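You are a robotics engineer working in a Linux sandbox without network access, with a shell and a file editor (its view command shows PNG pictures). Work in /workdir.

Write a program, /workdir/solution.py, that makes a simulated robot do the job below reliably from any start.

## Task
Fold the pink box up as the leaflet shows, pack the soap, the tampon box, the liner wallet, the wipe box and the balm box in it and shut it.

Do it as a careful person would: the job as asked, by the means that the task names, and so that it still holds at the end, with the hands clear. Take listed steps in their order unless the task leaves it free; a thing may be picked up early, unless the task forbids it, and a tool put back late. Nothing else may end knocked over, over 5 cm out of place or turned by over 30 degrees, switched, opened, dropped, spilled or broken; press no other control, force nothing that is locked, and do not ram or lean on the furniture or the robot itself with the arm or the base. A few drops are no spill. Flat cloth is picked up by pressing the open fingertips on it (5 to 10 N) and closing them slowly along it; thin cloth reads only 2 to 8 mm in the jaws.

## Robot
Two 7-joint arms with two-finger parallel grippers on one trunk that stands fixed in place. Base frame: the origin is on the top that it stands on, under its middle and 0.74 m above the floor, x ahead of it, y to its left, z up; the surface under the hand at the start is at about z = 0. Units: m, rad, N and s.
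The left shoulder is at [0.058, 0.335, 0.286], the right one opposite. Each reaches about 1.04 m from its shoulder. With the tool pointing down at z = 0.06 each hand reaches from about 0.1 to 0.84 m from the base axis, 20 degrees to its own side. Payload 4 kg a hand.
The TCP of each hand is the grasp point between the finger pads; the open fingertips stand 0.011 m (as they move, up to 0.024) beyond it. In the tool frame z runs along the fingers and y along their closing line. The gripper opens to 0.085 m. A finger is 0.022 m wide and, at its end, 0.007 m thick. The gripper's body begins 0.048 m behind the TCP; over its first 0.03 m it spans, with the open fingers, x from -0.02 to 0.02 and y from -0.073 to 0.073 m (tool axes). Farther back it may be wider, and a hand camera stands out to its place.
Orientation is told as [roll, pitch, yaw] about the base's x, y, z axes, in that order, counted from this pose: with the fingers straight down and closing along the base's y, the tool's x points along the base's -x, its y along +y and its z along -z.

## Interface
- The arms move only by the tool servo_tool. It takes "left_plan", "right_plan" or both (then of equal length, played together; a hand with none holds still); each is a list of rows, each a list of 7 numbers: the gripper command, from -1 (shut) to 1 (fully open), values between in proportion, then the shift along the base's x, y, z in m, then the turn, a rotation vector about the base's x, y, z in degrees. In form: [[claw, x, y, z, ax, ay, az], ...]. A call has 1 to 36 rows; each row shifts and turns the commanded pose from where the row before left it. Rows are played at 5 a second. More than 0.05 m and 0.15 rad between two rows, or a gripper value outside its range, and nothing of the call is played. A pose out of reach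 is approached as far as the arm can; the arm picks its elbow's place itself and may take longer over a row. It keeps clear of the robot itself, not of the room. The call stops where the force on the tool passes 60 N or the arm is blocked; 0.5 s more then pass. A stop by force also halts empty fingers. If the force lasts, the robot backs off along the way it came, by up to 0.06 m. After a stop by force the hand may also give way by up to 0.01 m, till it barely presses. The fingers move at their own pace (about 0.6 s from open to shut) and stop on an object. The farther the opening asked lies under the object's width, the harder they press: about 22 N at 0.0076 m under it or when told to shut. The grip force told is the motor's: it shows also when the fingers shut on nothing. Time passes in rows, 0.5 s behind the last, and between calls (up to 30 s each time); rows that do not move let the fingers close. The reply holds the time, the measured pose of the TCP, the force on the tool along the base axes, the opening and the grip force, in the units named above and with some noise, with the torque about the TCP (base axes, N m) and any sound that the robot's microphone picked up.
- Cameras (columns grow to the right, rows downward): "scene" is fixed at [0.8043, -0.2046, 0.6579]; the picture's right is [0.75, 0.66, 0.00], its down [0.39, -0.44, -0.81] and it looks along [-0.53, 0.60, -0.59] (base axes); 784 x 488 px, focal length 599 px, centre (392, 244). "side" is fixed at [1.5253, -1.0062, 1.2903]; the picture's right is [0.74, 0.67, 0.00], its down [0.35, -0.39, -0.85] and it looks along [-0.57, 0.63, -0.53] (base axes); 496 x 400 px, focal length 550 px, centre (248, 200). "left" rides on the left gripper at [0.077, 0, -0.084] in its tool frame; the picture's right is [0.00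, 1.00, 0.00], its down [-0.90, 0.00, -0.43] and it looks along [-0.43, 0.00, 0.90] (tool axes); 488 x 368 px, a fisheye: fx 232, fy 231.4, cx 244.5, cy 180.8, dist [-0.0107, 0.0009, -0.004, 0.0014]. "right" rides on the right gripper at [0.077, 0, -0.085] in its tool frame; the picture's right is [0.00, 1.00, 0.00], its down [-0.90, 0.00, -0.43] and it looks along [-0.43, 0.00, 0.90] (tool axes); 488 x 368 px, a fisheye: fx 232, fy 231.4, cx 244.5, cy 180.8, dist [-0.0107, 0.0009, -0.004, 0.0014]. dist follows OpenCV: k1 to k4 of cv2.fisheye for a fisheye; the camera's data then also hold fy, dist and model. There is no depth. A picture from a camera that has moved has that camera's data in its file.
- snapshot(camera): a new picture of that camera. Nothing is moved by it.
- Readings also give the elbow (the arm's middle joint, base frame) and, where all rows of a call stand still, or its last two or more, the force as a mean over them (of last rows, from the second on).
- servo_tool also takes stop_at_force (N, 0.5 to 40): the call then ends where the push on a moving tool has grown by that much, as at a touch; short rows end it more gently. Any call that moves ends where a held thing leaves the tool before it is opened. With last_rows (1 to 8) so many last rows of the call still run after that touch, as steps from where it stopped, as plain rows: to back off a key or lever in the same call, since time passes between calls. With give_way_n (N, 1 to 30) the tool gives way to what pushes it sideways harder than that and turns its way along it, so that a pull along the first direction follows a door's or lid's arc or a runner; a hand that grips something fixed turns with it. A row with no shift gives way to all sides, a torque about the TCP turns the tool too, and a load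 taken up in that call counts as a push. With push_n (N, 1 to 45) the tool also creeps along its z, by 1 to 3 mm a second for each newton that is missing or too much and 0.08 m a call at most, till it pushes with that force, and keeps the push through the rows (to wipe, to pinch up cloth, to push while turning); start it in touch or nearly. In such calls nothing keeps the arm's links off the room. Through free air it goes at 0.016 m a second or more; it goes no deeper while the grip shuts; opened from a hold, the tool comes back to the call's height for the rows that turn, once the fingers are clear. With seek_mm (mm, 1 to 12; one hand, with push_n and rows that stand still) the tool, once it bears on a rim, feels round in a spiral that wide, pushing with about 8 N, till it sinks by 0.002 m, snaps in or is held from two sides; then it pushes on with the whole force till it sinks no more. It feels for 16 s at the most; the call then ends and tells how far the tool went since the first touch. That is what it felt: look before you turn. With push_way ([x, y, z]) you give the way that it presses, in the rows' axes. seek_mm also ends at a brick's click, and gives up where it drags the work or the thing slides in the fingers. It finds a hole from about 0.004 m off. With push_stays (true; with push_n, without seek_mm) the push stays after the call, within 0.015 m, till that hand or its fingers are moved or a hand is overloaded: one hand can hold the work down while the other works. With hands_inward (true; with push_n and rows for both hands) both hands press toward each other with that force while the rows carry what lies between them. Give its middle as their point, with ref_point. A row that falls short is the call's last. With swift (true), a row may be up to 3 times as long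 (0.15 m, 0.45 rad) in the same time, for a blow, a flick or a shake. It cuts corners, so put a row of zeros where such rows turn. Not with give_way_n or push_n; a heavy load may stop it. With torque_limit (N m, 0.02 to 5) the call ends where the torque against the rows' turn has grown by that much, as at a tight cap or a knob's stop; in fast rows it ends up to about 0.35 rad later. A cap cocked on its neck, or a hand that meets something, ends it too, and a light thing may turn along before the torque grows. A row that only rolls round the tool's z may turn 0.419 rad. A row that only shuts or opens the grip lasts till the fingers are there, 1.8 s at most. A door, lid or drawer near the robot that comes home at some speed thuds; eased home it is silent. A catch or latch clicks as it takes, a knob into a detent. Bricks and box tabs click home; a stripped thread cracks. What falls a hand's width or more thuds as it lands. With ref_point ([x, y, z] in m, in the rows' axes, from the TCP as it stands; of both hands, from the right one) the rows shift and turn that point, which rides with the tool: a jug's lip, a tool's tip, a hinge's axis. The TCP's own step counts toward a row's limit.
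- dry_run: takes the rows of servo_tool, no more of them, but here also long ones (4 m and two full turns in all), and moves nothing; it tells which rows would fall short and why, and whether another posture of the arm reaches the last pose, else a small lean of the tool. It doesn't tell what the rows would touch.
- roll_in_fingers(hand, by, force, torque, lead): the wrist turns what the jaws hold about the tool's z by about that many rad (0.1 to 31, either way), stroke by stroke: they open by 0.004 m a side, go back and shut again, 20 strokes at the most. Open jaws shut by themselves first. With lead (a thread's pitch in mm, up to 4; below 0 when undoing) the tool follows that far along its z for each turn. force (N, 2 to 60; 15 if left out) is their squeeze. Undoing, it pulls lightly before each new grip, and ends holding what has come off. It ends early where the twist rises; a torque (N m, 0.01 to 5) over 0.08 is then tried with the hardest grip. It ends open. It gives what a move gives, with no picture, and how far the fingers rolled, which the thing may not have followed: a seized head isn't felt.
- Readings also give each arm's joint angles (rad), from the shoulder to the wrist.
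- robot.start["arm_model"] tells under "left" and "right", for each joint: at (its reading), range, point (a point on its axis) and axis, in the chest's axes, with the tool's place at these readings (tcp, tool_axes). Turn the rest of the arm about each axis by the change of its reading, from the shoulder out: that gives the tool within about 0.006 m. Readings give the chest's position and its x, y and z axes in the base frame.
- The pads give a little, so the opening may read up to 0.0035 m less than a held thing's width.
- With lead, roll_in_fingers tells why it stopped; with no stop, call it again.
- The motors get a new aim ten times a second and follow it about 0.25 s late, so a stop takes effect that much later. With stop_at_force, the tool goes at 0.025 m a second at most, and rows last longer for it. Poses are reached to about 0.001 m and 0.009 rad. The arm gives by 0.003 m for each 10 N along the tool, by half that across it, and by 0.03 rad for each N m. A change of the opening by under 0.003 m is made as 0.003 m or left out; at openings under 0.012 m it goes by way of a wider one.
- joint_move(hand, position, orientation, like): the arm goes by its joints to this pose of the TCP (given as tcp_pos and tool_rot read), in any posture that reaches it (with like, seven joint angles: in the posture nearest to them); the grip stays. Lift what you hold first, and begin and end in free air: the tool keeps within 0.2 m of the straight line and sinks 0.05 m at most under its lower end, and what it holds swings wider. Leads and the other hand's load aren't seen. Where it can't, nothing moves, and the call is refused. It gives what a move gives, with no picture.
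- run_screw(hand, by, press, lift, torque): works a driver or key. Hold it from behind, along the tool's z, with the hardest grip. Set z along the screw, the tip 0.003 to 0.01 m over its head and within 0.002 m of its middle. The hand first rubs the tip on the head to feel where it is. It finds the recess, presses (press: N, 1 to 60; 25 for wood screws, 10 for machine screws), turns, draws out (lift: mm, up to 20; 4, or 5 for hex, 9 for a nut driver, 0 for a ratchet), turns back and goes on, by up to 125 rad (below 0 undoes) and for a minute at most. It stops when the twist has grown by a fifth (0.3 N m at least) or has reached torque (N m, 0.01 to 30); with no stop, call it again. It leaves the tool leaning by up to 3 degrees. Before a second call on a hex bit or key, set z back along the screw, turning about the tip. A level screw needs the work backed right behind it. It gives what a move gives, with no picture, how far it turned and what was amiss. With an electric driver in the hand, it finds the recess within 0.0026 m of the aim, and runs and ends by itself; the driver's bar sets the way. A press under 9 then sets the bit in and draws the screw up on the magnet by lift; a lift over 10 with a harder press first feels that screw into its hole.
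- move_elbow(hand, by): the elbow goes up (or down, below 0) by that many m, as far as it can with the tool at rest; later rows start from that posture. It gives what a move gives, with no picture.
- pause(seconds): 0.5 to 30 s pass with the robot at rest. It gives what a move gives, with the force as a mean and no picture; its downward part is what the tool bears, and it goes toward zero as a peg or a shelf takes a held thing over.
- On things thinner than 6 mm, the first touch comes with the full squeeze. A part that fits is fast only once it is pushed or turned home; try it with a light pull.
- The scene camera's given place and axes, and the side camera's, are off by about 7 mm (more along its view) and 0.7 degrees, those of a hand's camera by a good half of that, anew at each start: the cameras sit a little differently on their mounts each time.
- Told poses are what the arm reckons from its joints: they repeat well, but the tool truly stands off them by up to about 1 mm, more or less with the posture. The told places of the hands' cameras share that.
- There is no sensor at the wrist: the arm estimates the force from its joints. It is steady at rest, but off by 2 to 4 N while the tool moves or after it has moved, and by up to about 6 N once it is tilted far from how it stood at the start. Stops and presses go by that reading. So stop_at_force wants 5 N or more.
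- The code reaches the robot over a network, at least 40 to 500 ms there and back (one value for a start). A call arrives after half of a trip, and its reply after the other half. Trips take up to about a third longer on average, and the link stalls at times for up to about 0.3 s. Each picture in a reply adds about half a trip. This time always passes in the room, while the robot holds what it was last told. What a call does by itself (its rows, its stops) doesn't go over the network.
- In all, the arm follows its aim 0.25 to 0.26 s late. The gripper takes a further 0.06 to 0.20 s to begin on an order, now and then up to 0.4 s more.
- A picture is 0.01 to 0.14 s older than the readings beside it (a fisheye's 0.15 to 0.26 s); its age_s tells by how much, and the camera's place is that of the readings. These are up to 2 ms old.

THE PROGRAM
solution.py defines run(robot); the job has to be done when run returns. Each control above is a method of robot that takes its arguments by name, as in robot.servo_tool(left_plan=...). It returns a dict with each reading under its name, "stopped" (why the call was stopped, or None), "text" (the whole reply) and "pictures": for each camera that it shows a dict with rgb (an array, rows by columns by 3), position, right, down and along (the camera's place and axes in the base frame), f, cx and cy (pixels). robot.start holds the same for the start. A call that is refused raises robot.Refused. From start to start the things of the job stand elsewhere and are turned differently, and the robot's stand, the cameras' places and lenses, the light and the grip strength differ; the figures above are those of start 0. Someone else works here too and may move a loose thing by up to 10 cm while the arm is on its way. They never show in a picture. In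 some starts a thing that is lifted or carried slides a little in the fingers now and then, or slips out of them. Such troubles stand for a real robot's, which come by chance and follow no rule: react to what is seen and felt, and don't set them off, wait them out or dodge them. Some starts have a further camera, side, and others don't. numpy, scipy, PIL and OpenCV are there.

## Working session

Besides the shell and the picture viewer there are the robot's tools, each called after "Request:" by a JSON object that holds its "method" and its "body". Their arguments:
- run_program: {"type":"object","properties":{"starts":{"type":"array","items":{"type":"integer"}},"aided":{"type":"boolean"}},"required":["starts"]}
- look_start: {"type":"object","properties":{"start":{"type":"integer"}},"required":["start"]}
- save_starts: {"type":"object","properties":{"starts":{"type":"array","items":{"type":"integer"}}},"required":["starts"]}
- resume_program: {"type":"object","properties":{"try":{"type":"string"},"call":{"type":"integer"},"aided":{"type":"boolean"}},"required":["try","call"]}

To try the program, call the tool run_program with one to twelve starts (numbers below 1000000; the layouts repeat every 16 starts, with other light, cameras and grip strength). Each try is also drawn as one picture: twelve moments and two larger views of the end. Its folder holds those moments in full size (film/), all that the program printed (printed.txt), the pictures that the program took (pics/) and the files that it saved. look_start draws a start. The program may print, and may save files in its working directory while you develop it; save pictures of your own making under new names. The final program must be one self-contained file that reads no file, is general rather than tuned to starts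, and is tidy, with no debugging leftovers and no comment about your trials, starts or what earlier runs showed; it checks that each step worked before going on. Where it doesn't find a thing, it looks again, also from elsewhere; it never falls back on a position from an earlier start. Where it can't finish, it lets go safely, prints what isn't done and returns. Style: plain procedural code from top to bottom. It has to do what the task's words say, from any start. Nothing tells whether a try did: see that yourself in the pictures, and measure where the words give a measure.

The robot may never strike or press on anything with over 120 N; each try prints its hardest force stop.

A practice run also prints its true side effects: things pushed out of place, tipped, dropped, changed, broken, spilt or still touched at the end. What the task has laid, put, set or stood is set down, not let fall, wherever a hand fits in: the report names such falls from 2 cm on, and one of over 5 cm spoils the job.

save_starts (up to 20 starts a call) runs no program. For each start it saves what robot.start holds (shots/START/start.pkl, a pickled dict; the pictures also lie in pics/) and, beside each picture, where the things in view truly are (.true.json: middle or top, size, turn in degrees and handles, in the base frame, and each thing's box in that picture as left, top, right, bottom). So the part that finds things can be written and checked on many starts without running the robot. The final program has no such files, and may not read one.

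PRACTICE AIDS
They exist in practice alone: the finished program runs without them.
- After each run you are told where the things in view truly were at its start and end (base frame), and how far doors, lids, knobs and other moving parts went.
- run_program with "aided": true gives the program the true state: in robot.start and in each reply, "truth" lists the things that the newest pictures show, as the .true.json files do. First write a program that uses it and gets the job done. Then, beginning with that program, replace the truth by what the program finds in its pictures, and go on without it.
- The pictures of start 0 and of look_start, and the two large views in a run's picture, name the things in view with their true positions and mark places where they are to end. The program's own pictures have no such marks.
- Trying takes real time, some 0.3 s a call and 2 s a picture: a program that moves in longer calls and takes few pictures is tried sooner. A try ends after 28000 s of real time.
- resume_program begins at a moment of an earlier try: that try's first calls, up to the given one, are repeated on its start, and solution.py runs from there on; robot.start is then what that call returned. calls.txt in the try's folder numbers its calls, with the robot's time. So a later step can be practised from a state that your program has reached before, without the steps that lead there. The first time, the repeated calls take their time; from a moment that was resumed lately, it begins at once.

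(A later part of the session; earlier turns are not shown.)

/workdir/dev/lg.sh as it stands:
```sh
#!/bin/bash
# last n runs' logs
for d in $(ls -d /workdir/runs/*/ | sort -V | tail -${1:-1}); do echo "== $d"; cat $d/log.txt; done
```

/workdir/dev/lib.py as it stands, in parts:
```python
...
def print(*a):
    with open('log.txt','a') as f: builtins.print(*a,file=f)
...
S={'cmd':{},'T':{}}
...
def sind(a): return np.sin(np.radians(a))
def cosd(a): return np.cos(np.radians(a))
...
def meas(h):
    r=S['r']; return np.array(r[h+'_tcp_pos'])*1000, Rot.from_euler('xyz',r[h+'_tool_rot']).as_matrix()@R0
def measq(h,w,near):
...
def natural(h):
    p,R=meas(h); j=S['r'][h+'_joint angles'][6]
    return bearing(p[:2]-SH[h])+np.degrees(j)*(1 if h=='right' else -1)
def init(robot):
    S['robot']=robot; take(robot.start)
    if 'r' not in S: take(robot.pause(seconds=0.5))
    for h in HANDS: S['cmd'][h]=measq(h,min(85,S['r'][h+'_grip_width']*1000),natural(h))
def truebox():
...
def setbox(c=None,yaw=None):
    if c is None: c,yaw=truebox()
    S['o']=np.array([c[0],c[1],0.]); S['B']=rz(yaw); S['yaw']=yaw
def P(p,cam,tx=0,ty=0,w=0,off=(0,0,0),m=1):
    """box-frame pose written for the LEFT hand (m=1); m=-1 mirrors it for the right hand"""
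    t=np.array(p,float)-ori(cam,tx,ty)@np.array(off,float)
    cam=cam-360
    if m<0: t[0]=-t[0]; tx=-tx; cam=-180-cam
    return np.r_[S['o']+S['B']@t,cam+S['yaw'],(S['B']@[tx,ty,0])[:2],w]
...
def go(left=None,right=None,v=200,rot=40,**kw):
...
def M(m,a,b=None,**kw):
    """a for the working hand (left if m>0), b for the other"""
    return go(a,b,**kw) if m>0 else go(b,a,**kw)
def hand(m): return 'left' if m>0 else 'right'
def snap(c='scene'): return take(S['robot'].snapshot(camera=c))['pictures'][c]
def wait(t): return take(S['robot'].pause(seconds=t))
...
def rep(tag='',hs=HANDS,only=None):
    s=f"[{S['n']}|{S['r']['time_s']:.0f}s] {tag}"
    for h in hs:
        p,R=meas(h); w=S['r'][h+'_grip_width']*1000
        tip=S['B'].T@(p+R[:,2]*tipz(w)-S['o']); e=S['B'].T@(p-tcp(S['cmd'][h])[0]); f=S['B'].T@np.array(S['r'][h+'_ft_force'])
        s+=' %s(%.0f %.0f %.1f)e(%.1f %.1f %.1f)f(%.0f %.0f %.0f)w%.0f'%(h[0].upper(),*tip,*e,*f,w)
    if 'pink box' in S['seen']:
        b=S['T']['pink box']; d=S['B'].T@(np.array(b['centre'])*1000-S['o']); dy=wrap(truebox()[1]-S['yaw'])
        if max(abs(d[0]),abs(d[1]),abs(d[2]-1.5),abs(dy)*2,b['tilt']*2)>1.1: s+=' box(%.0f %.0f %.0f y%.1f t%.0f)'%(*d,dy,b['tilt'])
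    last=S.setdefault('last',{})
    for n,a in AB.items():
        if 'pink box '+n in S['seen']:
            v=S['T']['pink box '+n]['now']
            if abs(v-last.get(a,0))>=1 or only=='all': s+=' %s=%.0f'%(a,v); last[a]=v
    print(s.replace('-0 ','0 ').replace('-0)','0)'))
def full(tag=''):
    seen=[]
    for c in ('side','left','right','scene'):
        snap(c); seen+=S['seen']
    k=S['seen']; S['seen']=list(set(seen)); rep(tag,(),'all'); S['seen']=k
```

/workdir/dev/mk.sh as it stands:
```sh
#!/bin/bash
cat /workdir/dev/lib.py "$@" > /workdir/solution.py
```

```bash
cd /workdir
cat > dev/e2.py <<'EOF'
def arc(a,r): return r*cosd(a)+1.5*sind(a),max(0.3,1.5+r*sind(a)-1.5*cosd(a))
def run(robot):
    init(robot); setbox(); x=round(S['o'][0]); H=['right']
    if x==376:
        hp=(30,165); f=lambda a,r:P((107.1+arc(a,r)[0],200,arc(a,r)[1]),180,w=40,off=(11,0,0),m=-1); L=36.4; ty=-30; seq=(30,90,120,150,175)
    elif x==314:
        hp=(40,0); f=lambda a,r:P((132,-70.8-arc(a,r)[0],arc(a,r)[1]),90,w=0,off=(11,0,0),m=-1); L=58.7; ty=-10; seq=(30,90,120,150,175)
    else:
        hp=(70,30); f=lambda a,r:P((25,-74-arc(a,r)[0],arc(a,r)[1]),90,w=0,off=(11,0,0),m=-1); L=95.5; ty=-5; seq=(10,20,40,60,90,120)
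    up=np.array([0,0,1,0,0,0,0])
    hq=P((*hp,0),90,15,ty)
    go([hq+50*up,hq+8*up],[f(0,L+5)+50*up,f(0,L+5)+8*up],v=240,rot=42)
    go(hq-3*up,f(0,L+5),v=30); snap('right')
    go(None,f(0,L-8),v=30); rep('in',H)
    a0=0
    for A in seq:
        go(None,[f(a,L-8-max(0,min(4,(a-40)/10))) for a in np.arange(a0,A+1,5)[1:]],v=60); rep('fold%d'%A,H); a0=A
        if A==90 or A==seq[-1]:
            a0=A-100 if A>100 else 15
            go(None,[f(a,L-12) for a in np.linspace(A,a0,6)],v=200); rep('rel',())
    full()
EOF
dev/mk.sh dev/e2.py
```

```text
(no output)
```

Request:
{"method": "run_program", "body": {"starts": [2,11,9], "aided": true}}

```text
start 2: the program ran to its end; ended at 33 s after 16 calls; force stops 0; side effects: care box lid is still touched; picture: runs/009_start2/film.png
truly, at the start (base frame, m): pink box middle [0.376, 0.301, 0.002], turned 91.0 degrees; soap middle [0.434, 0.073, 0.011], turned 146.0 degrees; pink box inside top [0.374, 0.301, 0.003], turned 91.0 degrees; tampon box middle [0.238, 0.025, 0.013], turned -13.0 degrees; liner wallet middle [0.432, -0.129, 0.009], turned 150.0 degrees; wipe box middle [0.382, 0.519, 0.01], turned -49.0 degrees; balm box middle [0.259, 0.562, 0.011], turned 162.0 degrees; pink box left front ear middle [0.478, 0.169, 0.002], turned to -0.0 degrees (shut 90.0, open 0.0); pink box left side middle [0.379, 0.166, 0.002], turned to 0.0 degrees (shut 90.0, open 0.0); pink box right side middle [0.373, 0.435, 0.002], turned to 0.0 degrees (shut 90.0, open 0.0); pink box right front ear middle [0.472, 0.437, 0.002], turned to -0.0 degrees (shut 90.0, open 0.0); pink box left back ear middle [0.283, 0.165, 0.002], turned to 0.0 degrees (shut 90.0, open 0.0); pink box front wall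 middle [0.473, 0.303, 0.002], turned to -0.0 degrees (shut 90.0, open 0.0); pink box wall top middle [0.499, 0.303, 0.002], turned to -0.0 degrees (shut 90.0, open 0.0); pink box right back ear middle [0.277, 0.432, 0.002], turned to 0.0 degrees (shut 90.0, open 0.0); pink box inner wall middle [0.524, 0.304, 0.002], turned to -0.0 degrees (shut 90.0, open 0.0)
truly, at the end (base frame, m): pink box middle [0.376, 0.301, 0.002], turned 91.0 degrees; soap middle [0.434, 0.073, 0.011], turned 146.0 degrees; pink box inside top [0.374, 0.301, 0.003], turned 91.0 degrees; tampon box middle [0.238, 0.025, 0.013], turned -13.0 degrees; liner wallet middle [0.432, -0.129, 0.009], turned 150.0 degrees; wipe box middle [0.382, 0.519, 0.01], turned -49.0 degrees; balm box middle [0.259, 0.562, 0.011], turned 162.0 degrees; pink box left lid wing middle [0.186, 0.191, 0.018], turned to 87.4 degrees (shut 90.0, open 0.0); pink box lid middle [0.188, 0.298, 0.001], turned to 0.2 degrees (shut 90.0, open 0.0); pink box back wall middle [0.279, 0.3, 0.001], turned to -0.1 degrees (shut 90.0, open 0.0); pink box right lid wing middle [0.183, 0.422, 0.002], turned to 0.4 degrees (shut 90.0, open 0.0); pink box left back ear middle [0.282, 0.166, 0.002], turned to 0.0 degrees (shut 90.0, open 0.0); pink box right back ear middle [0.278, 0.434, 0.002], turned to 0.0 degrees (shut 90.0, open 0.0); pink box lid flap middle [0.101, 0.297, 0.002], turned to 0.2 degrees (shut 90.0, open 0.0); pink box right side middle [0.374, 0.435, 0.002], turned to 0.0 degrees (shut 90.0, open 0.0); pink box left side middle [0.378, 0.167, 0.002], turned to 0.0 degrees (shut 90.0, open 0.0)
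truly, parts that move: pink box left front ear turns from 90 (shut) to 0 (open) degrees: -0 at the start, -0 to -0 on the way, -0 at the end; pink box left side turns from 90 (shut) to 0 (open) degrees: 0 at the start, 0 to 0 on the way, 0 at the end; pink box right side turns from 90 (shut) to 0 (open) degrees: 0 at the start, 0 to 0 on the way, 0 at the end; pink box right front ear turns from 90 (shut) to 0 (open) degrees: -0 at the start, -0 to -0 on the way, -0 at the end; pink box left back ear turns from 90 (shut) to 0 (open) degrees: 0 at the start, 0 to 0 on the way, 0 at the end; pink box front wall turns from 90 (shut) to 0 (open) degrees: -0 at the start, -0 to -0 on the way, -0 at the end; pink box wall top turns from 90 (shut) to 0 (open) degrees: -0 at the start, -0 to -0 on the way, -0 at the end; pink box right back ear turns from 90 (shut) to 0 (open) degrees: 0 at the start, 0 to 0 on the way, 0 at the end

start 11: the program ran to its end; ended at 30 s after 16 calls; force stops 0; side effects: care box is still touched; picture: runs/009_start11/film.png
truly, at the start (base frame, m): pink box middle [0.314, 0.237, 0.002], turned 97.0 degrees; soap middle [0.37, -0.002, 0.011], turned -47.0 degrees; pink box inside top [0.312, 0.236, 0.003], turned 97.0 degrees; tampon box middle [0.284, -0.034, 0.013], turned -12.0 degrees; liner wallet middle [0.253, -0.181, 0.009], turned 90.0 degrees; wipe box middle [0.265, 0.495, 0.01], turned -45.0 degrees; balm box middle [0.285, 0.576, 0.011], turned 4.0 degrees; pink box left side middle [0.331, 0.104, 0.002], turned to 0.0 degrees (shut 90.0, open 0.0); pink box left front ear middle [0.43, 0.117, 0.002], turned to -0.0 degrees (shut 90.0, open 0.0); pink box left back ear middle [0.236, 0.092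, 0.002], turned to 0.0 degrees (shut 90.0, open 0.0); pink box right front ear middle [0.395, 0.382, 0.002], turned to -0.0 degrees (shut 90.0, open 0.0); pink box front wall middle [0.41, 0.249, 0.002], turned to -0.0 degrees (shut 90.0, open 0.0); pink box left lid wing middle [0.141, 0.089, 0.002], turned to 0.0 degrees (shut 90.0, open 0.0); pink box wall top middle [0.436, 0.252, 0.002], turned to -0.0 degrees (shut 90.0, open 0.0); pink box right side middle [0.297, 0.37, 0.002], turned to 0.0 degrees (shut 90.0, open 0.0); pink box inner wall middle [0.461, 0.256, 0.002], turned to -0.0 degrees (shut 90.0, open 0.0)
truly, at the end (base frame, m): pink box middle [0.312, 0.237, 0.002], turned 96.0 degrees; soap middle [0.37, -0.002, 0.011], turned -47.0 degrees; pink box inside top [0.31, 0.236, 0.003], turned 96.0 degrees; tampon box middle [0.284, -0.034, 0.013], turned -12.0 degrees; liner wallet middle [0.253, -0.181, 0.009], turned 90.0 degrees; wipe box middle [0.265, 0.495, 0.01], turned -45.0 degrees; balm box middle [0.285, 0.576, 0.011], turned 4.0 degrees; pink box left front ear middle [0.396, 0.111, 0.03], turned to 89.1 degrees (shut 90.0, open 0.0); pink box right side middle [0.298, 0.37, 0.002], turned to 0.0 degrees (shut 90.0, open 0.0); pink box front wall middle [0.408, 0.247, 0.002], turned to 0.0 degrees (shut 90.0, open 0.0); pink box back wall middle [0.215, 0.227, 0.002], turned to 0.0 degrees (shut 90.0, open 0.0); pink box left side middle [0.326, 0.103, 0.002], turned to 0.0 degrees (shut 90.0, open 0.0); pink box wall top middle [0.434, 0.249, 0.002], turned to -0.0 degrees (shut 90.0, open 0.0); pink box right front ear middle [0.397, 0.38, 0.002], turned to 0.0 degrees (shut 90.0, open 0.0); pink box right back ear middle [0.202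, 0.36, 0.002], turned to 0.0 degrees (shut 90.0, open 0.0); pink box inner wall middle [0.459, 0.252, 0.002], turned to -0.0 degrees (shut 90.0, open 0.0)
truly, parts that move: pink box left side turns from 90 (shut) to 0 (open) degrees: 0 at the start, 0 to 0 on the way, 0 at the end; pink box left front ear turns from 90 (shut) to 0 (open) degrees: -0 at the start, -0 to 172 on the way, 89.1 at the end; pink box left back ear turns from 90 (shut) to 0 (open) degrees: 0 at the start, 0 to 0.1 on the way, 0.1 at the end; pink box right front ear turns from 90 (shut) to 0 (open) degrees: -0 at the start, -0 to -0 on the way, 0 at the end; pink box front wall turns from 90 (shut) to 0 (open) degrees: -0 at the start, -0 to -0 on the way, 0 at the end; pink box left lid wing turns from 90 (shut) to 0 (open) degrees: 0 at the start, 0 to 0 on the way, 0 at the end; pink box wall top turns from 90 (shut) to 0 (open) degrees: -0 at the start, -0 to -0 on the way, -0 at the end; pink box right side turns from 90 (shut) to 0 (open) degrees: 0 at the start, 0 to 0 on the way, 0 at the end

start 9: the program ran to its end; ended at 29 s after 17 calls; force stops 0; side effects: none; picture: runs/009_start9/film.png
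truly, at the start (base frame, m): pink box middle [0.316, 0.311, 0.002], turned 90.0 degrees; soap middle [0.42, 0.067, 0.011], turned -83.0 degrees; pink box inside top [0.315, 0.311, 0.003], turned 90.0 degrees; tampon box middle [0.315, -0.046, 0.013], turned -27.0 degrees; liner wallet middle [0.254, -0.179, 0.009], turned -20.0 degrees; wipe box middle [0.26, 0.591, 0.01], turned -78.0 degrees; balm box middle [0.429, 0.555, 0.011], turned 118.0 degrees; pink box right front ear middle [0.416, 0.444, 0.002], turned to -0.0 degrees (shut 90.0, open 0.0); pink box right side middle [0.317, 0.445, 0.002], turned to 0.0 degrees (shut 90.0, open 0.0); pink box left front ear middle [0.415, 0.176, 0.002], turned to -0.0 degrees (shut 90.0, open 0.0); pink box left side middle [0.315, 0.177, 0.002], turned to 0.0 degrees (shut 90.0, open 0.0); pink box wall top middle [0.439, 0.31, 0.002], turned to -0.0 degrees (shut 90.0, open 0.0); pink box front wall middle [0.413, 0.31, 0.002], turned to -0.0 degrees (shut 90.0, open 0.0); pink box inner wall middle [0.464, 0.31, 0.002], turned to 0.0 degrees (shut 90.0, open 0.0); pink box left back ear middle [0.219, 0.177, 0.002], turned to 0.0 degrees (shut 90.0, open 0.0); pink box right back ear middle [0.221, 0.445, 0.002], turned to 0.0 degrees (shut 90.0, open 0.0)
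truly, at the end (base frame, m): pink box middle [0.316, 0.311, 0.002], turned 90.0 degrees; soap middle [0.42, 0.067, 0.011], turned -83.0 degrees; pink box inside top [0.315, 0.311, 0.003], turned 90.0 degrees; tampon box middle [0.315, -0.046, 0.013], turned -27.0 degrees; liner wallet middle [0.254, -0.179, 0.009], turned -20.0 degrees; wipe box middle [0.26, 0.591, 0.01], turned -78.0 degrees; balm box middle [0.429, 0.555, 0.011], turned 118.0 degrees; pink box right side middle [0.317, 0.445, 0.002], turned to 0.0 degrees (shut 90.0, open 0.0); pink box right back ear middle [0.221, 0.445, 0.002], turned to 0.0 degrees (shut 90.0, open 0.0); pink box inner wall middle [0.464, 0.31, 0.002], turned to 0.0 degrees (shut 90.0, open 0.0); pink box wall top middle [0.439, 0.31, 0.002], turned to -0.0 degrees (shut 90.0, open 0.0); pink box front wall middle [0.413, 0.31, 0.002], turned to -0.0 degrees (shut 90.0, open 0.0); pink box back wall middle [0.219, 0.311, 0.002], turned to -0.0 degrees (shut 90.0, open 0.0); pink box left front ear middle [0.415, 0.176, 0.002], turned to -0.0 degrees (shut 90.0, open 0.0); pink box right front ear middle [0.416, 0.444, 0.002], turned to -0.0 degrees (shut 90.0, open 0.0); pink box right lid wing middle [0.126, 0.436, 0.002], turned to 0.0 degrees (shut 90.0, open 0.0)
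truly, parts that move: pink box right front ear turns from 90 (shut) to 0 (open) degrees: -0 at the start, -0 to -0 on the way, -0 at the end; pink box right side turns from 90 (shut) to 0 (open) degrees: 0 at the start, 0 to 0 on the way, 0 at the end; pink box left front ear turns from 90 (shut) to 0 (open) degrees: -0 at the start, -0 to -0 on the way, -0 at the end; pink box left side turns from 90 (shut) to 0 (open) degrees: 0 at the start, 0 to 0 on the way, 0 at the end; pink box wall top turns from 90 (shut) to 0 (open) degrees: -0 at the start, -0 to -0 on the way, -0 at the end; pink box front wall turns from 90 (shut) to 0 (open) degrees: -0 at the start, -0 to -0 on the way, -0 at the end; pink box inner wall turns from 90 (shut) to 0 (open) degrees: 0 at the start, 0 to 0 on the way, 0 at the end; pink box left back ear turns from 90 (shut) to 0 (open) degrees: 0 at the start, 0 to 0 on the way, 0 at the end
```

```bash
/workdir/dev/lg.sh 3
```

```text
== /workdir/runs/009_start2/
[5|14s] in R(-155 200 0.5)e(-8.3 -0.4 0.1)f(-14 0 8)w40
[6|16s] fold30 R(-154 200 9.7)e(-9.4 0.0 -4.8)f(-15 1 -2)w40 LW=14
[7|20s] fold90 R(-120 199 25.0)e(-0.7 -0.7 -0.9)f(-4 2 1)w40 LW=87
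[8|22s] rel LW=50
[9|26s] fold120 R(-108 199 24.6)e(-0.5 -1.3 1.3)f(-3 3 2)w40 LW=115
[10|28s] fold150 R(-98 198 16.8)e(0.1 -1.5 1.8)f(-2 3 3)w40 LW=145
[11|30s] fold175 R(-93 198 8.1)e(0.9 -1.6 3.0)f(-2 2 4)w40 LW=168
[12|32s] rel LW=88
[16|32s]  LS=0 RS=0 LBE=0 RBE=0 BW=0 LID=0 LW=87 RW=0 FL=0
== /workdir/runs/009_start9/
  !! right hand out of reach, approached as far as the arm can: row 5 (row 5: joint 4 at its end (1 is at the shoulder); short by 0.005 m and 0.0 rad)
[5|12s] in R(-53 -161 66.3)e(-28.1 11.6 66.0)f(-1 0 1)w0
[6|14s] fold10 R(-53 -159 80.6)e(-28.3 12.4 65.4)f(-1 1 0)w0
[7|15s] fold20 R(-53 -155 95.5)e(-27.8 12.6 65.5)f(-2 0 0)w0
[8|16s] fold40 R(-52 -141 122.3)e(-27.4 12.3 65.7)f(0 0 -1)w0
[9|17s] fold60 R(-53 -117 140.5)e(-27.7 12.3 65.7)f(-1 0 0)w0
[10|19s] fold90 R(-53 -74 150.6)e(-28.0 12.6 65.6)f(0 -1 0)w0
[11|21s] rel
[12|26s] fold120 R(-54 -32 139.5)e(-29.0 12.4 64.9)f(-1 0 1)w0
[13|28s] rel
[17|28s]  RS=0 LFE=0 RFE=0 RBE=0 FW=0 WT=0 IW=0 BW=0 RW=0
== /workdir/runs/009_start11/
[5|13s] in R(-133 -138 1.9)e(-0.7 -5.1 1.6)f(-1 -7 0)w0 box(0 1 2 y-0.6 t0) LFE=1
[6|14s] fold30 R(-133 -131 27.5)e(-1.2 -3.9 1.9)f(0 -4 0)w0 box(0 2 2 y-0.9 t0) LFE=27
[7|18s] fold90 R(-133 -89 58.7)e(-0.7 -5.3 10.5)f(-3 -5 15)w0 box(-1 2 2 y-0.7 t0) LFE=80
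[8|19s] rel box(0 2 2 y-1.3 t0) LFE=14
[9|24s] fold120 R(-131 -59 56.9)e(0.6 0.7 14.2)f(-7 5 24)w0 box(0 2 2 y-1.3 t0) LFE=108
[10|26s] fold150 R(-132 -42 26.0)e(0.5 -0.4 -0.2)f(1 -1 2)w0 box(0 2 2 y-1.3 t0) LFE=146
[11|27s] fold175 R(-132 -36 8.7)e(0.0 -0.6 1.6)f(-1 0 6)w0 box(0 2 2 y-1.3 t0) LFE=172
[12|29s] rel box(0 2 2 y-1.3 t0) LFE=89
[16|29s]  box(0 2 2 y-1.3 t0) LS=0 RS=0 LFE=89 RFE=0 RBE=0 FW=0 WT=0 IW=0 BW=0
```

```bash
cd /workdir
cat > dev/sim.py <<'EOF'
import numpy as np, mujoco, cv2, sys, pickle, os, time
from scipy.spatial.transform import Rotation as Rot
from scipy.spatial import ConvexHull
R0=np.diag([-1.,1,-1])
PAR=dict(mucard=0.4,mutab=0.65,mufin=0.75,My=1.4,edge=0.47,top=1.0)
def rectp(x0,x1,y0,y1): return [(x0,y0),(x1,y0),(x1,y1),(x0,y1)]
PAN={'floor':(None,None,None,rectp(-111.5,111.5,-74,74),0),
 'front wall':('floor',(0,-74),(-1,0),rectp(-113,113,-119,-74),226),
 'wall top':('front wall',(0,-119),(-1,0),rectp(-108.5,108.5,-126,-119),217),
 'inner wall':('wall top',(0,-126),(-1,0),[(-108.5,-126),(108.5,-126),(106.5,-169),(-106.5,-169)],217),
 'back wall':('floor',(0,74),(1,0),rectp(-113,113,74,119),226),
 'lid':('back wall',(0,119),(1,0),rectp(-107.1,107.1,119,257),214),
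 'lid flap':('lid',(0,257),(1,0),[(-104,257),(104,257),(98,294),(-98,294)],208)}
for n,m in (('left',-1),('right',1)):
    f=lambda L:[(m*x,y) for x,y in L]
    PAN[n+' side']=('floor',(m*111.5,0),(0,-m),f(rectp(111.5,156.8,-70.8,70.8)),141)
    PAN[n+' front ear']=(n+' side',(m*134.8,-70.8),(-1,0),f([(114.3,-70.8),(154.8,-70.8),(154.8,-108),(145,-129.5),(114.3,-129.5)]),41)
    PAN[n+' back ear']=(n+' side',(m*134.8,70.8),(1,0),f([(114.3,70.8),(154.8,70.8),(154.8,101),(145,122),(114.3,122)]),41)
    PAN[n+' lid wing']=('lid',(m*107.1,188.5),(0,-m),f([(107.1,124),(113,125),(119,127.5),(125,133),(131,140),(137,149),(143.5,163),(143.5,237),(107.1,252)]),128)
ITEMS={'soap':((66,42,22),(.4,.6,.1),.06),'tampon box':((56,50,26),(0,.5,.5),.03),'liner wallet':((70,50,18),(.5,.4,.8),.02),'wipe box':((66,44,20),(.4,.6,.9),.03),'balm box':((66,22,22),(1,.5,.1),.015)}
def build(pose):
    assets=[]
    def panel(n,org):
        par,piv,ax,poly,L=PAN[n]; piv=np.array(piv or (0,0),float)
        v=[((x-piv[0])/1e3,(y-piv[1])/1e3,z) for x,y in poly for z in (-.0015,.0015)]
        if par: s=f'<body name="{n}" pos="{(piv[0]-org[0])/1e3} {(piv[1]-org[1])/1e3} 0"><joint name="{n}" axis="{ax[0]} {ax[1]} 0" range="-20 178" armature="{2e-5}" damping="{L*1.5e-5}" frictionloss="{L*1e-3*0.04}"/>'
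        else: s=f'<body name="{n}" pos="{pose[0]} {pose[1]} .0015" euler="0 0 {pose[2]}"><freejoint/>'
        a=np.array(v)
        if len(poly)==4 and len(set(a[:,0]))==2:
            c=(a.max(0)+a.min(0))/2;h=(a.max(0)-a.min(0))/2
            s+=f'<geom class="card" type="box" pos="{c[0]} {c[1]} 0" size="{h[0]} {h[1]} {h[2]}"/>'
        else:
            assets.append(f'<mesh name="{n}" vertex="{" ".join(str(x) for p in v for x in p)}"/>'); s+=f'<geom class="card" type="mesh" mesh="{n}"/>'
        return s+''.join(panel(k,piv) for k in PAN if PAN[k][0]==n)+'</body>'
    def bar(a,b,wx,t):
        a=np.array(a);b=np.array(b);c=(a+b)/2;d=b-a
        return f'<geom class="g" type="box" pos="0 {c[0]} {c[1]}" euler="{np.degrees(np.arctan2(-d[0],d[1]))} 0 0" size="{wx} {t} {np.linalg.norm(d)/2+t*.7}" mass=".015"/>'
    eq='';act='';hands=''
    for h in ('left','right'):
        s=f'<body name="{h}" gravcomp="1">'
        for i,k in enumerate((2000,2000,3300)): s+=f'<joint name="{h}{i}" type="slide" axis="{" ".join(str(int(j==i)) for j in range(3))}" stiffness="{k}" damping="250" armature="3" frictionloss="0.7"/>'
        s+=f'<joint name="{h}r" type="ball" stiffness="33" damping="3" armature=".03"/><body name="{h}b" pos="0 0 -.1386" gravcomp="1">'
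        s+='<geom class="g" type="box" pos="0 0 -.03" size=".038 .038 .095" mass=".5"/><geom class="g" type="box" pos="0 0 .065" size=".02 .03 .01" mass=".01"/><geom class="g" type="box" pos="-.044 0 .0416" size=".011 .02 .023" mass=".01"/><geom class="g" type="box" pos=".07 0 .04" size=".028 .016 .02" mass=".01"/><geom class="g" type="box" pos=".06 0 -.005" size=".02 .045 .018" mass=".01"/>'
        for f,e in (('a',0),('b',180)):
            n=h+f; sg=1 if e==0 else -1
            s+=f'<body gravcomp="1" pos="0 {sg*.0306} .0549" euler="0 0 {e}"><joint name="{n}d" axis="1 0 0" range="0 47" armature=".005" damping=".1"/>{bar((0,0),(.0315,-.0041),.006,.005)}<body gravcomp="1" name="{n}c" pos="0 .0315 -.0041"><joint axis="1 0 0" range="-90 0" armature=".001" solimplimit=".95 .99 .001" solreflimit=".005 1"/>{bar((0,0),(.0061,.0476),.0135,.005)}</body></body>'
            s+=f'<body gravcomp="1" pos="0 {sg*.0132} .0609" euler="0 0 {e}"><joint axis="1 0 0" range="-17 47" armature=".001" stiffness=".05" springref="150" damping=".00125"/>{bar((0,0),(.037,.044),.0175,.006)}<body gravcomp="1" name="{n}f" pos="0 .055 .0375"><joint axis="1 0 0" pos="0 -.018 .0065" range="-50 50" armature=".001"/>{bar((0,0),(-.017,.008),.0075,.005)}{bar((-.014,.01),(-.014,.03),.0075,.0035)}<geom name="{n}p" class="g" type="box" pos="0 -.022 .03227" size=".011 .0035 .01875" mass=".005" rgba=".45 .45 .45 1"/></body></body>'
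            eq+=f'<connect anchor="0 0 0" body1="{n}f" body2="{n}c" solimp=".95 .99 .001" solref=".005 1"/>'
            act+=f'<position name="{n}" joint="{n}d" kp="20" kv="1" forcerange="-1.4 1.4"/>'
        eq+=f'<joint joint1="{h}ad" joint2="{h}bd" solimp=".95 .99 .001" solref=".005 1"/>'
        hands+=(s+'</body></body>').replace('class="g"','class="g" contype="%d" conaffinity="%d"'%((2,5) if h=='left' else (4,3)))
    box=panel('floor',(0,0))
    it=''
    for (n,(sz,c,ms)),p in zip(ITEMS.items(),[(.41,-.3),(.25,-.3),(.33,-.3),(.405,.6),(.336,.46)]):
        it+=f'<body name="{n}" pos="{p[0]} {p[1]} {sz[2]/2e3}"><freejoint/><geom type="box" size="{sz[0]/2e3} {sz[1]/2e3} {sz[2]/2e3}" mass="{ms}" friction=".5" rgba="{c[0]} {c[1]} {c[2]} 1"/></body>'
    eq+='<joint name="lock0" joint1="front wall" polycoef="1.5708 0 0 0 0" active="false"/><joint name="lock1" joint1="wall top" polycoef="1.5708 0 0 0 0" active="false"/><joint name="lock2" joint1="inner wall" polycoef="1.5708 0 0 0 0" active="false"/>'
    return f'''<mujoco><option timestep=".001" cone="elliptic" impratio="10" integrator="implicitfast"/><default><geom solref=".004 1" solimp=".95 .99 .001"/>
<default class="card"><geom density="150" friction="{PAR['mucard']}" rgba=".95 .6 .65 1"/></default><default class="g"><geom priority="1" friction="{PAR['mufin']}" rgba=".25 .25 .28 1"/></default></default>
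<asset>{''.join(assets)}</asset><worldbody><geom type="box" pos="{PAR['edge']-.35} .25 -.02" size=".35 .68 .02" friction="{PAR['mutab']}" rgba=".55 .6 .62 1"/>{box}{hands}{it}</worldbody><equality>{eq}</equality><actuator>{act}</actuator></mujoco>'''
class Robot:
    class Refused(Exception): pass
    local=True
    def __init__(s,pose=(0.385,0,90)):
        s.m=m=mujoco.MjModel.from_xml_string(build(pose)); s.d=d=mujoco.MjData(m)
        s.J=[n for n in PAN if PAN[n][0]]; s.ji=np.array([m.joint(n).id for n in s.J]); s.qi=m.jnt_qposadr[s.ji]
        s.My=np.array([PAN[n][4]*1e-3*PAR['My']*(PAR['top'] if n in('wall top','inner wall') else 1) for n in s.J]); s.qmax=np.zeros(len(s.J)); s.film=[]
        s.cmd={'left':[np.array([.38,.25,.174]),Rot.from_euler('z',np.pi).as_matrix()@R0,1.],'right':[np.array([.38,-.25,.174]),Rot.from_euler('z',np.pi).as_matrix()@R0,1.]}
        for h in s.cmd:
            s.aim(h,*s.cmd[h]); a=m.joint(h+'0').qposadr[0]; d.qpos[a:a+7]=m.qpos_spring[a:a+7]
        s.snd=''; s.step(100); s.start=s.read()
    def aim(s,h,p,R,g):
        a=s.m.joint(h+'0').qposadr[0]; s.m.qpos_spring[a:a+3]=p; s.m.qpos_spring[a+3:a+7]=Rot.from_matrix(R).as_quat()[[3,0,1,2]]
        w=(g+1)*42.5; q=np.arcsin(37/57.5)-np.arcsin((w/2-5.7)/57.5)+(0.1 if g<-.999 else 0)
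        for f in 'ab':
            i=s.m.actuator(h+f).id; s.d.ctrl[i]+=np.clip(q-s.d.ctrl[i],-.03,.03)
    def step(s,n):
        for _ in range(n//10):
            q=s.d.qpos[s.qi]; s.qmax=np.maximum(s.qmax,q); q0=np.maximum(0,.56*(s.qmax-.21))
            s.m.qpos_spring[s.qi]=q0; s.m.jnt_stiffness[s.ji]=s.My*(1+.05*s.qmax)/np.maximum(.21,s.qmax-q0)
            if not s.d.eq_active[-1] and abs(q[0]-1.571)<.1 and q[:3].sum()>4.712-.1 and q[1]+q[2]>3.07: s.d.eq_active[-3:]=1; s.snd='sound: click'
            mujoco.mj_step(s.m,s.d,10)
    def idle(s,t):
        for _ in range(int(t/.02)):
            for h in s.cmd: s.aim(h,*s.cmd[h])
            s.step(20)
    def read(s):
        d=s.d; r={'stopped':None,'text':s.snd,'time_s':d.time,'pictures':{}}; s.snd=''
        for h in s.cmd:
            b=d.body(h); R=b.xmat.reshape(3,3); r[h+'_tcp_pos']=b.xpos.copy(); r[h+'_tool_rot']=Rot.from_matrix(R@R0).as_euler('xyz')
            r[h+'_ft_force']=(b.xpos-s.cmd[h][0])*[2000,2000,3300]; r[h+'_grip_width']=max(0,np.linalg.norm(d.geom(h+'ap').xpos-d.geom(h+'bp').xpos)-.007)
            sh=np.array([.06,.33 if h=='left' else -.33]); v=b.xpos[:2]-sh
            j=(np.arctan2(R[1,0],R[0,0])-np.arctan2(v[1],v[0])+np.pi)%(2*np.pi)-np.pi
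            r[h+'_joint angles']=[0]*6+[j*(1 if h=='right' else -1)]
        b=d.body('floor'); R=b.xmat.reshape(3,3)
        T=[{'name':'pink box','centre':b.xpos.copy(),'yaw':np.degrees(np.arctan2(R[1,0],R[0,0])),'tilt':np.degrees(np.arccos(min(1,R[2,2])))}]
        for n,q in zip(s.J,d.qpos[s.qi]): T.append({'name':'pink box '+n,'now':np.degrees(q),'centre':d.body(n).xipos.copy(),'pivot':d.body(n).xpos.copy()})
        for n in ITEMS:
            b=d.body(n); R=b.xmat.reshape(3,3); T.append({'name':n,'centre':b.xpos.copy(),'yaw':np.degrees(np.arctan2(R[1,0],R[0,0])),'size':np.array(ITEMS[n][0])/1e3})
        r['truth']=T; return r
    def servo_tool(s,left_plan=None,right_plan=None,**kw):
        P={h:p for h,p in (('left',left_plan),('right',right_plan)) if p}
        for i in range(len(next(iter(P.values())))):
            for h,p in P.items():
                rv=np.radians(p[i][4:]); roll=np.linalg.norm(np.cross(rv,s.cmd[h][1][:,2]))<.01 and np.linalg.norm(p[i][1:4])<1e-4
                if np.linalg.norm(p[i][1:4])>.05 or np.linalg.norm(rv)>(.419 if roll else .15)*(3 if kw.get('swift') else 1): raise s.Refused(str(p[i]))
            for k in range(10):
                for h,p in P.items():
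                    c=s.cmd[h]; c[0]=c[0]+np.array(p[i][1:4])/10; c[1]=Rot.from_rotvec(np.radians(p[i][4:])/10).as_matrix()@c[1]; c[2]=p[i][0]
                s.idle(.02)
        s.idle(.4); return s.read()
    def pause(s,seconds): s.idle(min(seconds,1)); return s.read()
    def snapshot(s,camera): r=s.read(); r['pictures']={camera:None}; return r
    def contacts(s):
        o={}
        for i,c in enumerate(s.d.contact):
            f=np.zeros(6); mujoco.mj_contactForce(s.m,s.d,i,f); n=tuple(s.m.body(s.m.geom_bodyid[g]).name or 'link' for g in (c.geom1,c.geom2))
            if 'world' not in n: o[n]=o.get(n,0)+f[0]
        return {'/'.join(k):round(float(v),1) for k,v in o.items() if v>.2}
    def shot(s,tag='',az=0,el=30,at=(0.385,0,0.03),span=0.36,size=(400,300)):
        m,d=s.m,s.d; W,H=size; a,e=np.radians([az,el]); f=np.array([np.cos(a)*np.cos(e),np.sin(a)*np.cos(e),np.sin(e)]); r=np.array([-np.sin(a),np.cos(a),0]); u=np.cross(f,r); k=W/span
        im=np.full((H,W,3),235,np.uint8); zb=np.full((H,W),-9.); ids=np.zeros((H,W),int); X,Y=np.meshgrid(np.arange(W),np.arange(H)); cnt=0
        for g in range(m.ngeom):
            if m.geom_type[g]==6: v=np.array([[x,y,z] for x in(-1,1) for y in(-1,1) for z in(-1,1)])*m.geom_size[g]
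            else: i=m.geom_dataid[g]; v=m.mesh_vert[m.mesh_vertadr[i]:m.mesh_vertadr[i]+m.mesh_vertnum[i]]
            v=v@d.geom_xmat[g].reshape(3,3).T+d.geom_xpos[g]-at; hull=ConvexHull(v); uv=np.c_[W/2+k*v@r,H/2-k*v@u]; faces={}
            for t,q in zip(hull.simplices,hull.equations):
                if q[:3]@f>.01: faces.setdefault(tuple(np.round(q[:3],2)+0),[q,[]])[1].append(t)
            for q,ts in faces.values():
                mk=np.zeros((H,W),np.uint8)
                for t in ts: cv2.fillConvexPoly(mk,np.round(uv[t]*16).astype(np.int32),1,shift=4)
                n=q[:3]; z=np.clip((-q[3]-(n@r)*(X-W/2)/k+(n@u)*(Y-H/2)/k)/(n@f),(v@f).min(),(v@f).max()); sel=(mk>0)&(z>zb); zb[sel]=z[sel]; cnt+=1; ids[sel]=cnt
                im[sel]=np.clip(255*m.geom_rgba[g,2::-1]*(.72+.3*(n@[.35,.25,.9])),0,255)
        ed=(ids!=np.roll(ids,1,0))|(ids!=np.roll(ids,1,1)); im[ed]=im[ed]*.6
        cv2.putText(im,tag,(3,14),0,.5,(200,0,0),1); s.film.append(im)
    def dump(s,f): pickle.dump((s.d.qpos.copy(),s.d.ctrl.copy(),s.d.eq_active.copy(),s.qmax,s.cmd),open(f,'wb'))
    def load(s,f):
        s.d.qpos[:],s.d.ctrl[:],s.d.eq_active[:],s.qmax,s.cmd=pickle.load(open(f,'rb')); s.idle(.1); s.start=s.read()
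if __name__=='__main__':
    o=dict(a.split('=') for a in sys.argv[1:] if '=' in a)
    for k in PAR:
        if k in o: PAR[k]=float(o[k])
    src=open('/workdir/dev/lib.py').read()+'\nprint=builtins.print\n'+''.join(open(a).read() for a in sys.argv[1:] if '=' not in a)
    g={}; exec(compile(src,'prog','exec'),g); g['OPT']=o; R=Robot(); t=time.time()
    if 'load' in o: R.load('/tmp/'+o['load']+'.st')
    try: g['run'](R)
    finally:
        if R.film:
            F=R.film+[R.film[0]*0]*(-len(R.film)%4); cv2.imwrite('/tmp/film.png',np.vstack([np.hstack(F[i:i+4]) for i in range(0,len(F),4)]))
    if 'save' in o: R.dump('/tmp/'+o['save']+'.st')
    print('real %.0fs'%(time.time()-t))
EOF
cat >> dev/lib.py <<'EOF'
OPT={}
UP=np.array([0,0,1.,0,0,0,0])
def shot(tag='',**k):
    if getattr(type(S['robot']),'local',False): S['robot'].shot(tag,**{**S.get('view',{}),**k})
def con():
    if getattr(type(S['robot']),'local',False): print('     ',S['robot'].contacts())
def arc(a,r): return r*cosd(a)+1.5*sind(a),max(0.3,1.5+r*sind(a)-1.5*cosd(a))
EOF
cat > dev/s1.py <<'EOF'
def side(m):
    f=lambda a,r:P((111.5+arc(a,r)[0],0,arc(a,r)[1]),360,w=0,off=(-11,0,0),m=m)
    hq=P((40,0,0),360,10,m=-m); H=[hand(m)]
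    M(m,[f(0,52)+70*UP,f(0,52)+8*UP],[hq+70*UP,hq+8*UP],v=240)
    M(m,[f(0,52),f(0,37)],hq-4*UP,v=40); rep('in',H)
    M(m,[f(a,37)+UP*3*sind(a)*cosd(a) for a in range(6,61,6)],v=60); rep('60',H)
    M(m,[f(a,r) for a,r in ((70,35),(80,33),(90,32),(105,32),(120,32),(130,32),(140,32),(148,32))],v=60); rep('fold',H); con()
    M(m,[f(120,45),f(100,70)],hq+70*UP); rep('rel',()); shot()
def run(robot):
    init(robot); setbox()
    side(-1); side(1)
EOF
python3 dev/sim.py dev/s1.py save=sides
```

```text
[2|5s] in R(-168 0 0.6)e(-7.8 0.2 0.3)f(-16 0 1)w0
[3|7s] 60 R(-149 0 36.6)e(-6.9 0.1 2.5)f(-14 0 8)w0 LS=51
[4|9s] fold R(-87 0 30.0)e(8.9 0.1 10.3)f(18 0 34)w0 LS=141 LFE=-8 LBE=-8
      {'floor/left front ear': 53.3, 'floor/left back ear': 58.7, 'floor/leftaf': 13.5, 'floor/leftbf': 13.5, 'front wall/left front ear': 12.7, 'back wall/left back ear': 13.3, 'left side/rightaf': 16.3, 'left side/rightbf': 16.3}
[5|10s] rel LS=72 LFE=0 LBE=-0
[7|13s] in L(168 0 0.6)e(8.5 0.0 0.3)f(17 0 1)w0
[8|15s] 60 L(149 0 36.8)e(7.0 0.0 2.7)f(14 0 9)w0 RS=51
[9|17s] fold L(87 0 29.9)e(-8.5 -0.0 10.2)f(-17 0 34)w0 RS=141 RFE=-8 RBE=-9
      {'floor/right front ear': 55.0, 'floor/right back ear': 60.5, 'floor/rightaf': 13.5, 'floor/rightbf': 13.5, 'front wall/right front ear': 12.8, 'back wall/right back ear': 13.4, 'right side/leftaf': 16.1, 'right side/leftbf': 16.1}
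[10|18s] rel RS=72 RFE=0 RBE=-0
real 5s
```

View /tmp/film.png

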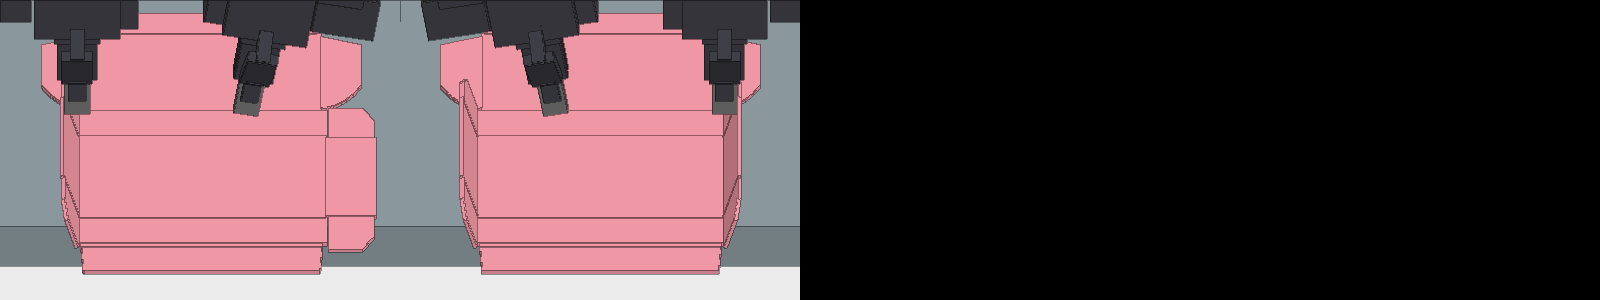

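```bash
cd /workdir; cat > dev/s1.py <<'EOF'
def side(m):
    g=lambda d,z:P((111.5+d,0,z),360,w=0,off=(-11,0,0),m=m); f=lambda a,r:g(*arc(a,r)); L=45.3
    hq=P((40,0,0),360,10,m=-m); H=[hand(m)]
    M(m,[f(0,L+6)+70*UP,f(0,L+6)+8*UP],[hq+70*UP,hq+8*UP],v=240)
    M(m,[f(0,L+6),f(0,L-8)],hq-4*UP,v=40); rep('in',H)
    M(m,[f(a,L-8)+UP*6*sind(a) for a in range(7,57,7)],v=60); rep('56',H)
    M(m,[g(L-12,L+5),g(L+4,L),g(L+4,7)],v=150); rep('off',H)
    M(m,[g((L-3)*cosd(a),L*sind(a)-13) for a in range(25,86,10)]+[f(a,32) for a in (100,115,130,140,150)],v=60); rep('fold',H); con()
    if m>0: wait(8)
    M(m,[f(120,45),f(100,70)],hq+70*UP); rep('rel',())
def ear(m,e,sa=72):
    def f(u,v,s,w,lean):
        p=(111.5+s*cosd(sa)-u*sind(sa),e*(70.8+v),1.5+s*sind(sa)+u*cosd(sa))
        return P(p,270,lean,w=w,off=(0,w/2,0),m=m)
    hq=P((40,0,0),270,15,m=-m); H=[hand(m)]; l=90-sa; d=36
    if e<0: M(m,[f(-20,d,25,56,0)+50*UP,f(-20,d,25,56,0)],[hq+70*UP,hq+8*UP],v=240); M(m,None,hq-1*UP,v=40)
    else: M(m,[f(-20,d,25,56,0)+50*UP,f(-20,d,25,56,0)],v=240)
    shot('a')
    M(m,[f(0,d,24,56,0),f(20,d-4,22,56,6),f(34,16,20,56,12)],v=80); rep('b',H); con(); shot('b')
    M(m,[f(36,-10,20,56,l),f(26,-d,20,44,l)],v=80); rep('c',H); con(); shot('c')
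    M(m,[f(10,-d,20,16,l),f(0,-d,20,0,l),f(0,-d,20,0,l)],v=40); rep('d',H); con(); shot('d')
    M(m,[f(12,-d,20,24,l),f(16,-d,70,32,l)],v=100); rep('e',H)
    if e>0: M(m,None,hq+70*UP)
def run(robot):
    init(robot); setbox(); S['view']=dict(az=-20,el=35,at=(.385,-.09,.03),span=.3)
    side(-1); side(1)
    for m in (-1,1):
        for e in (-1,1): ear(m,e)
    full()
EOF
python3 dev/sim.py dev/s1.py save=ears
```

```text
[2|5s] in R(-168 0 0.6)e(-7.6 0.2 0.3)f(-15 0 1)w0
[3|7s] 56 R(-149 0 37.2)e(-4.4 0.1 0.7)f(-9 0 2)w0 LS=52
[4|8s] off R(-171 0 7.2)e(0.3 0.0 0.2)f(1 0 1)w0 LS=22
[5|11s] fold R(-100 0 22.9)e(-4.0 0.0 4.1)f(-8 0 14)w0 LS=138 LFE=-5 LBE=-6
      {'floor/left front ear': 27.7, 'floor/left back ear': 30.5, 'floor/leftaf': 13.5, 'floor/leftbf': 13.6, 'front wall/left front ear': 9.6, 'back wall/left back ear': 10.3, 'left side/rightaf': 7.4, 'left side/rightbf': 7.4}
[6|12s] rel box(60 8 1 y4.5 t0) LS=70 LFE=0 LBE=-0
[8|14s] in L(163 0 2.6)e(3.2 0.0 2.3)f(6 0 8)w0 box(60 8 1 y4.4 t0)
[9|16s] 56 L(145 0 36.4)e(0.4 0.0 -0.2)f(1 0 -1)w0 box(60 8 1 y4.4 t0)
[10|17s] off L(171 0 7.2)e(-0.3 0.0 0.2)f(-1 0 1)w0 box(60 8 1 y4.4 t0)
[11|20s] fold L(96 0 19.0)e(0.4 0.0 0.2)f(1 0 1)w0 box(60 8 1 y4.4 t0)
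      {'floor/rightaf': 13.2, 'floor/rightbf': 13.2, 'left side/rightbf': 1.6}
[13|22s] rel box(60 8 1 y4.4 t0)
[16|28s] b R(-113 -87 25.1)e(-0.4 -0.5 0.2)f(-1 -1 1)w55 box(60 8 1 y4.4 t0)
      {'floor/leftaf': 6.5, 'floor/leftbf': 7.2}
[17|30s] c R(-113 -35 21.4)e(0.4 -0.5 -0.2)f(1 -1 -1)w43 box(60 8 1 y4.4 t0)
      {'floor/leftaf': 7.4, 'floor/leftbf': 6.3}
[18|31s] d R(-117 -35 20.7)e(0.3 -0.2 0.2)f(1 0 0)w0 box(60 8 1 y4.4 t0)
      {'floor/leftaf': 7.8, 'floor/leftbf': 5.9}
[19|32s] e R(-133 -35 67.7)e(0.4 -0.1 -0.2)f(1 0 -1)w30 box(60 8 1 y4.4 t0)
[21|35s] b R(-113 87 25.1)e(-0.4 0.5 0.2)f(-1 1 1)w55 box(60 8 1 y4.4 t0)
      {'floor/leftaf': 8.4, 'floor/leftbf': 5.2}
[22|36s] c R(-113 35 21.4)e(0.4 0.5 -0.2)f(1 1 -1)w43 box(60 8 1 y4.4 t0)
      {'floor/leftaf': 8.5, 'floor/leftbf': 5.1}
[23|38s] d R(-117 35 20.7)e(0.3 0.2 0.2)f(1 0 0)w0 box(60 8 1 y4.4 t0)
      {'floor/leftaf': 8.6, 'floor/leftbf': 5.0}
[24|39s] e R(-133 35 67.7)e(0.4 0.1 -0.2)f(1 0 -1)w30 box(59 8 1 y4.4 t0)
[28|43s] b L(113 -87 25.1)e(0.4 -0.5 0.2)f(1 -1 1)w55 box(60 8 1 y4.4 t0) LS=58
      {'floor/rightaf': 12.2, 'left side/rightaf': 2.3}
[29|45s] c L(113 -35 21.4)e(-0.4 -0.5 -0.2)f(-1 -1 -1)w43 box(60 8 1 y4.4 t0)
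      {'floor/rightaf': 12.2, 'left side/rightaf': 2.2}
[30|46s] d L(117 -35 20.7)e(-0.3 -0.2 0.2)f(-1 0 0)w0 box(60 8 1 y4.4 t0)
      {'floor/rightaf': 12.3, 'left side/rightaf': 2.1}
[31|47s] e L(133 -35 67.7)e(-0.4 -0.1 -0.2)f(-1 0 -1)w30 box(60 8 1 y4.4 t0)
[33|50s] b L(113 87 25.1)e(0.4 0.5 0.2)f(1 1 1)w55 box(60 8 1 y4.4 t0)
      {'floor/rightaf': 12.4, 'left side/rightaf': 1.8}
[34|51s] c L(113 35 21.4)e(-0.4 0.5 -0.2)f(-1 1 -1)w43 box(60 8 1 y4.4 t0)
      {'floor/rightaf': 12.5, 'left side/rightaf': 1.8}
[35|53s] d L(117 35 20.7)e(-0.3 0.2 0.2)f(-1 0 0)w0 box(60 8 1 y4.4 t0)
      {'floor/rightaf': 12.5, 'left side/rightaf': 1.8}
[36|54s] e L(133 35 67.7)e(-0.4 0.1 -0.2)f(-1 0 -1)w30 box(61 8 1 y4.4 t0)
[41|55s]  box(61 8 1 y4.4 t0) LS=70 RS=0 LFE=0 RFE=0 LBE=0 RBE=0 FW=0 WT=0 IW=0 BW=0 LID=0 LW=0 RW=0 FL=0
real 22s
```

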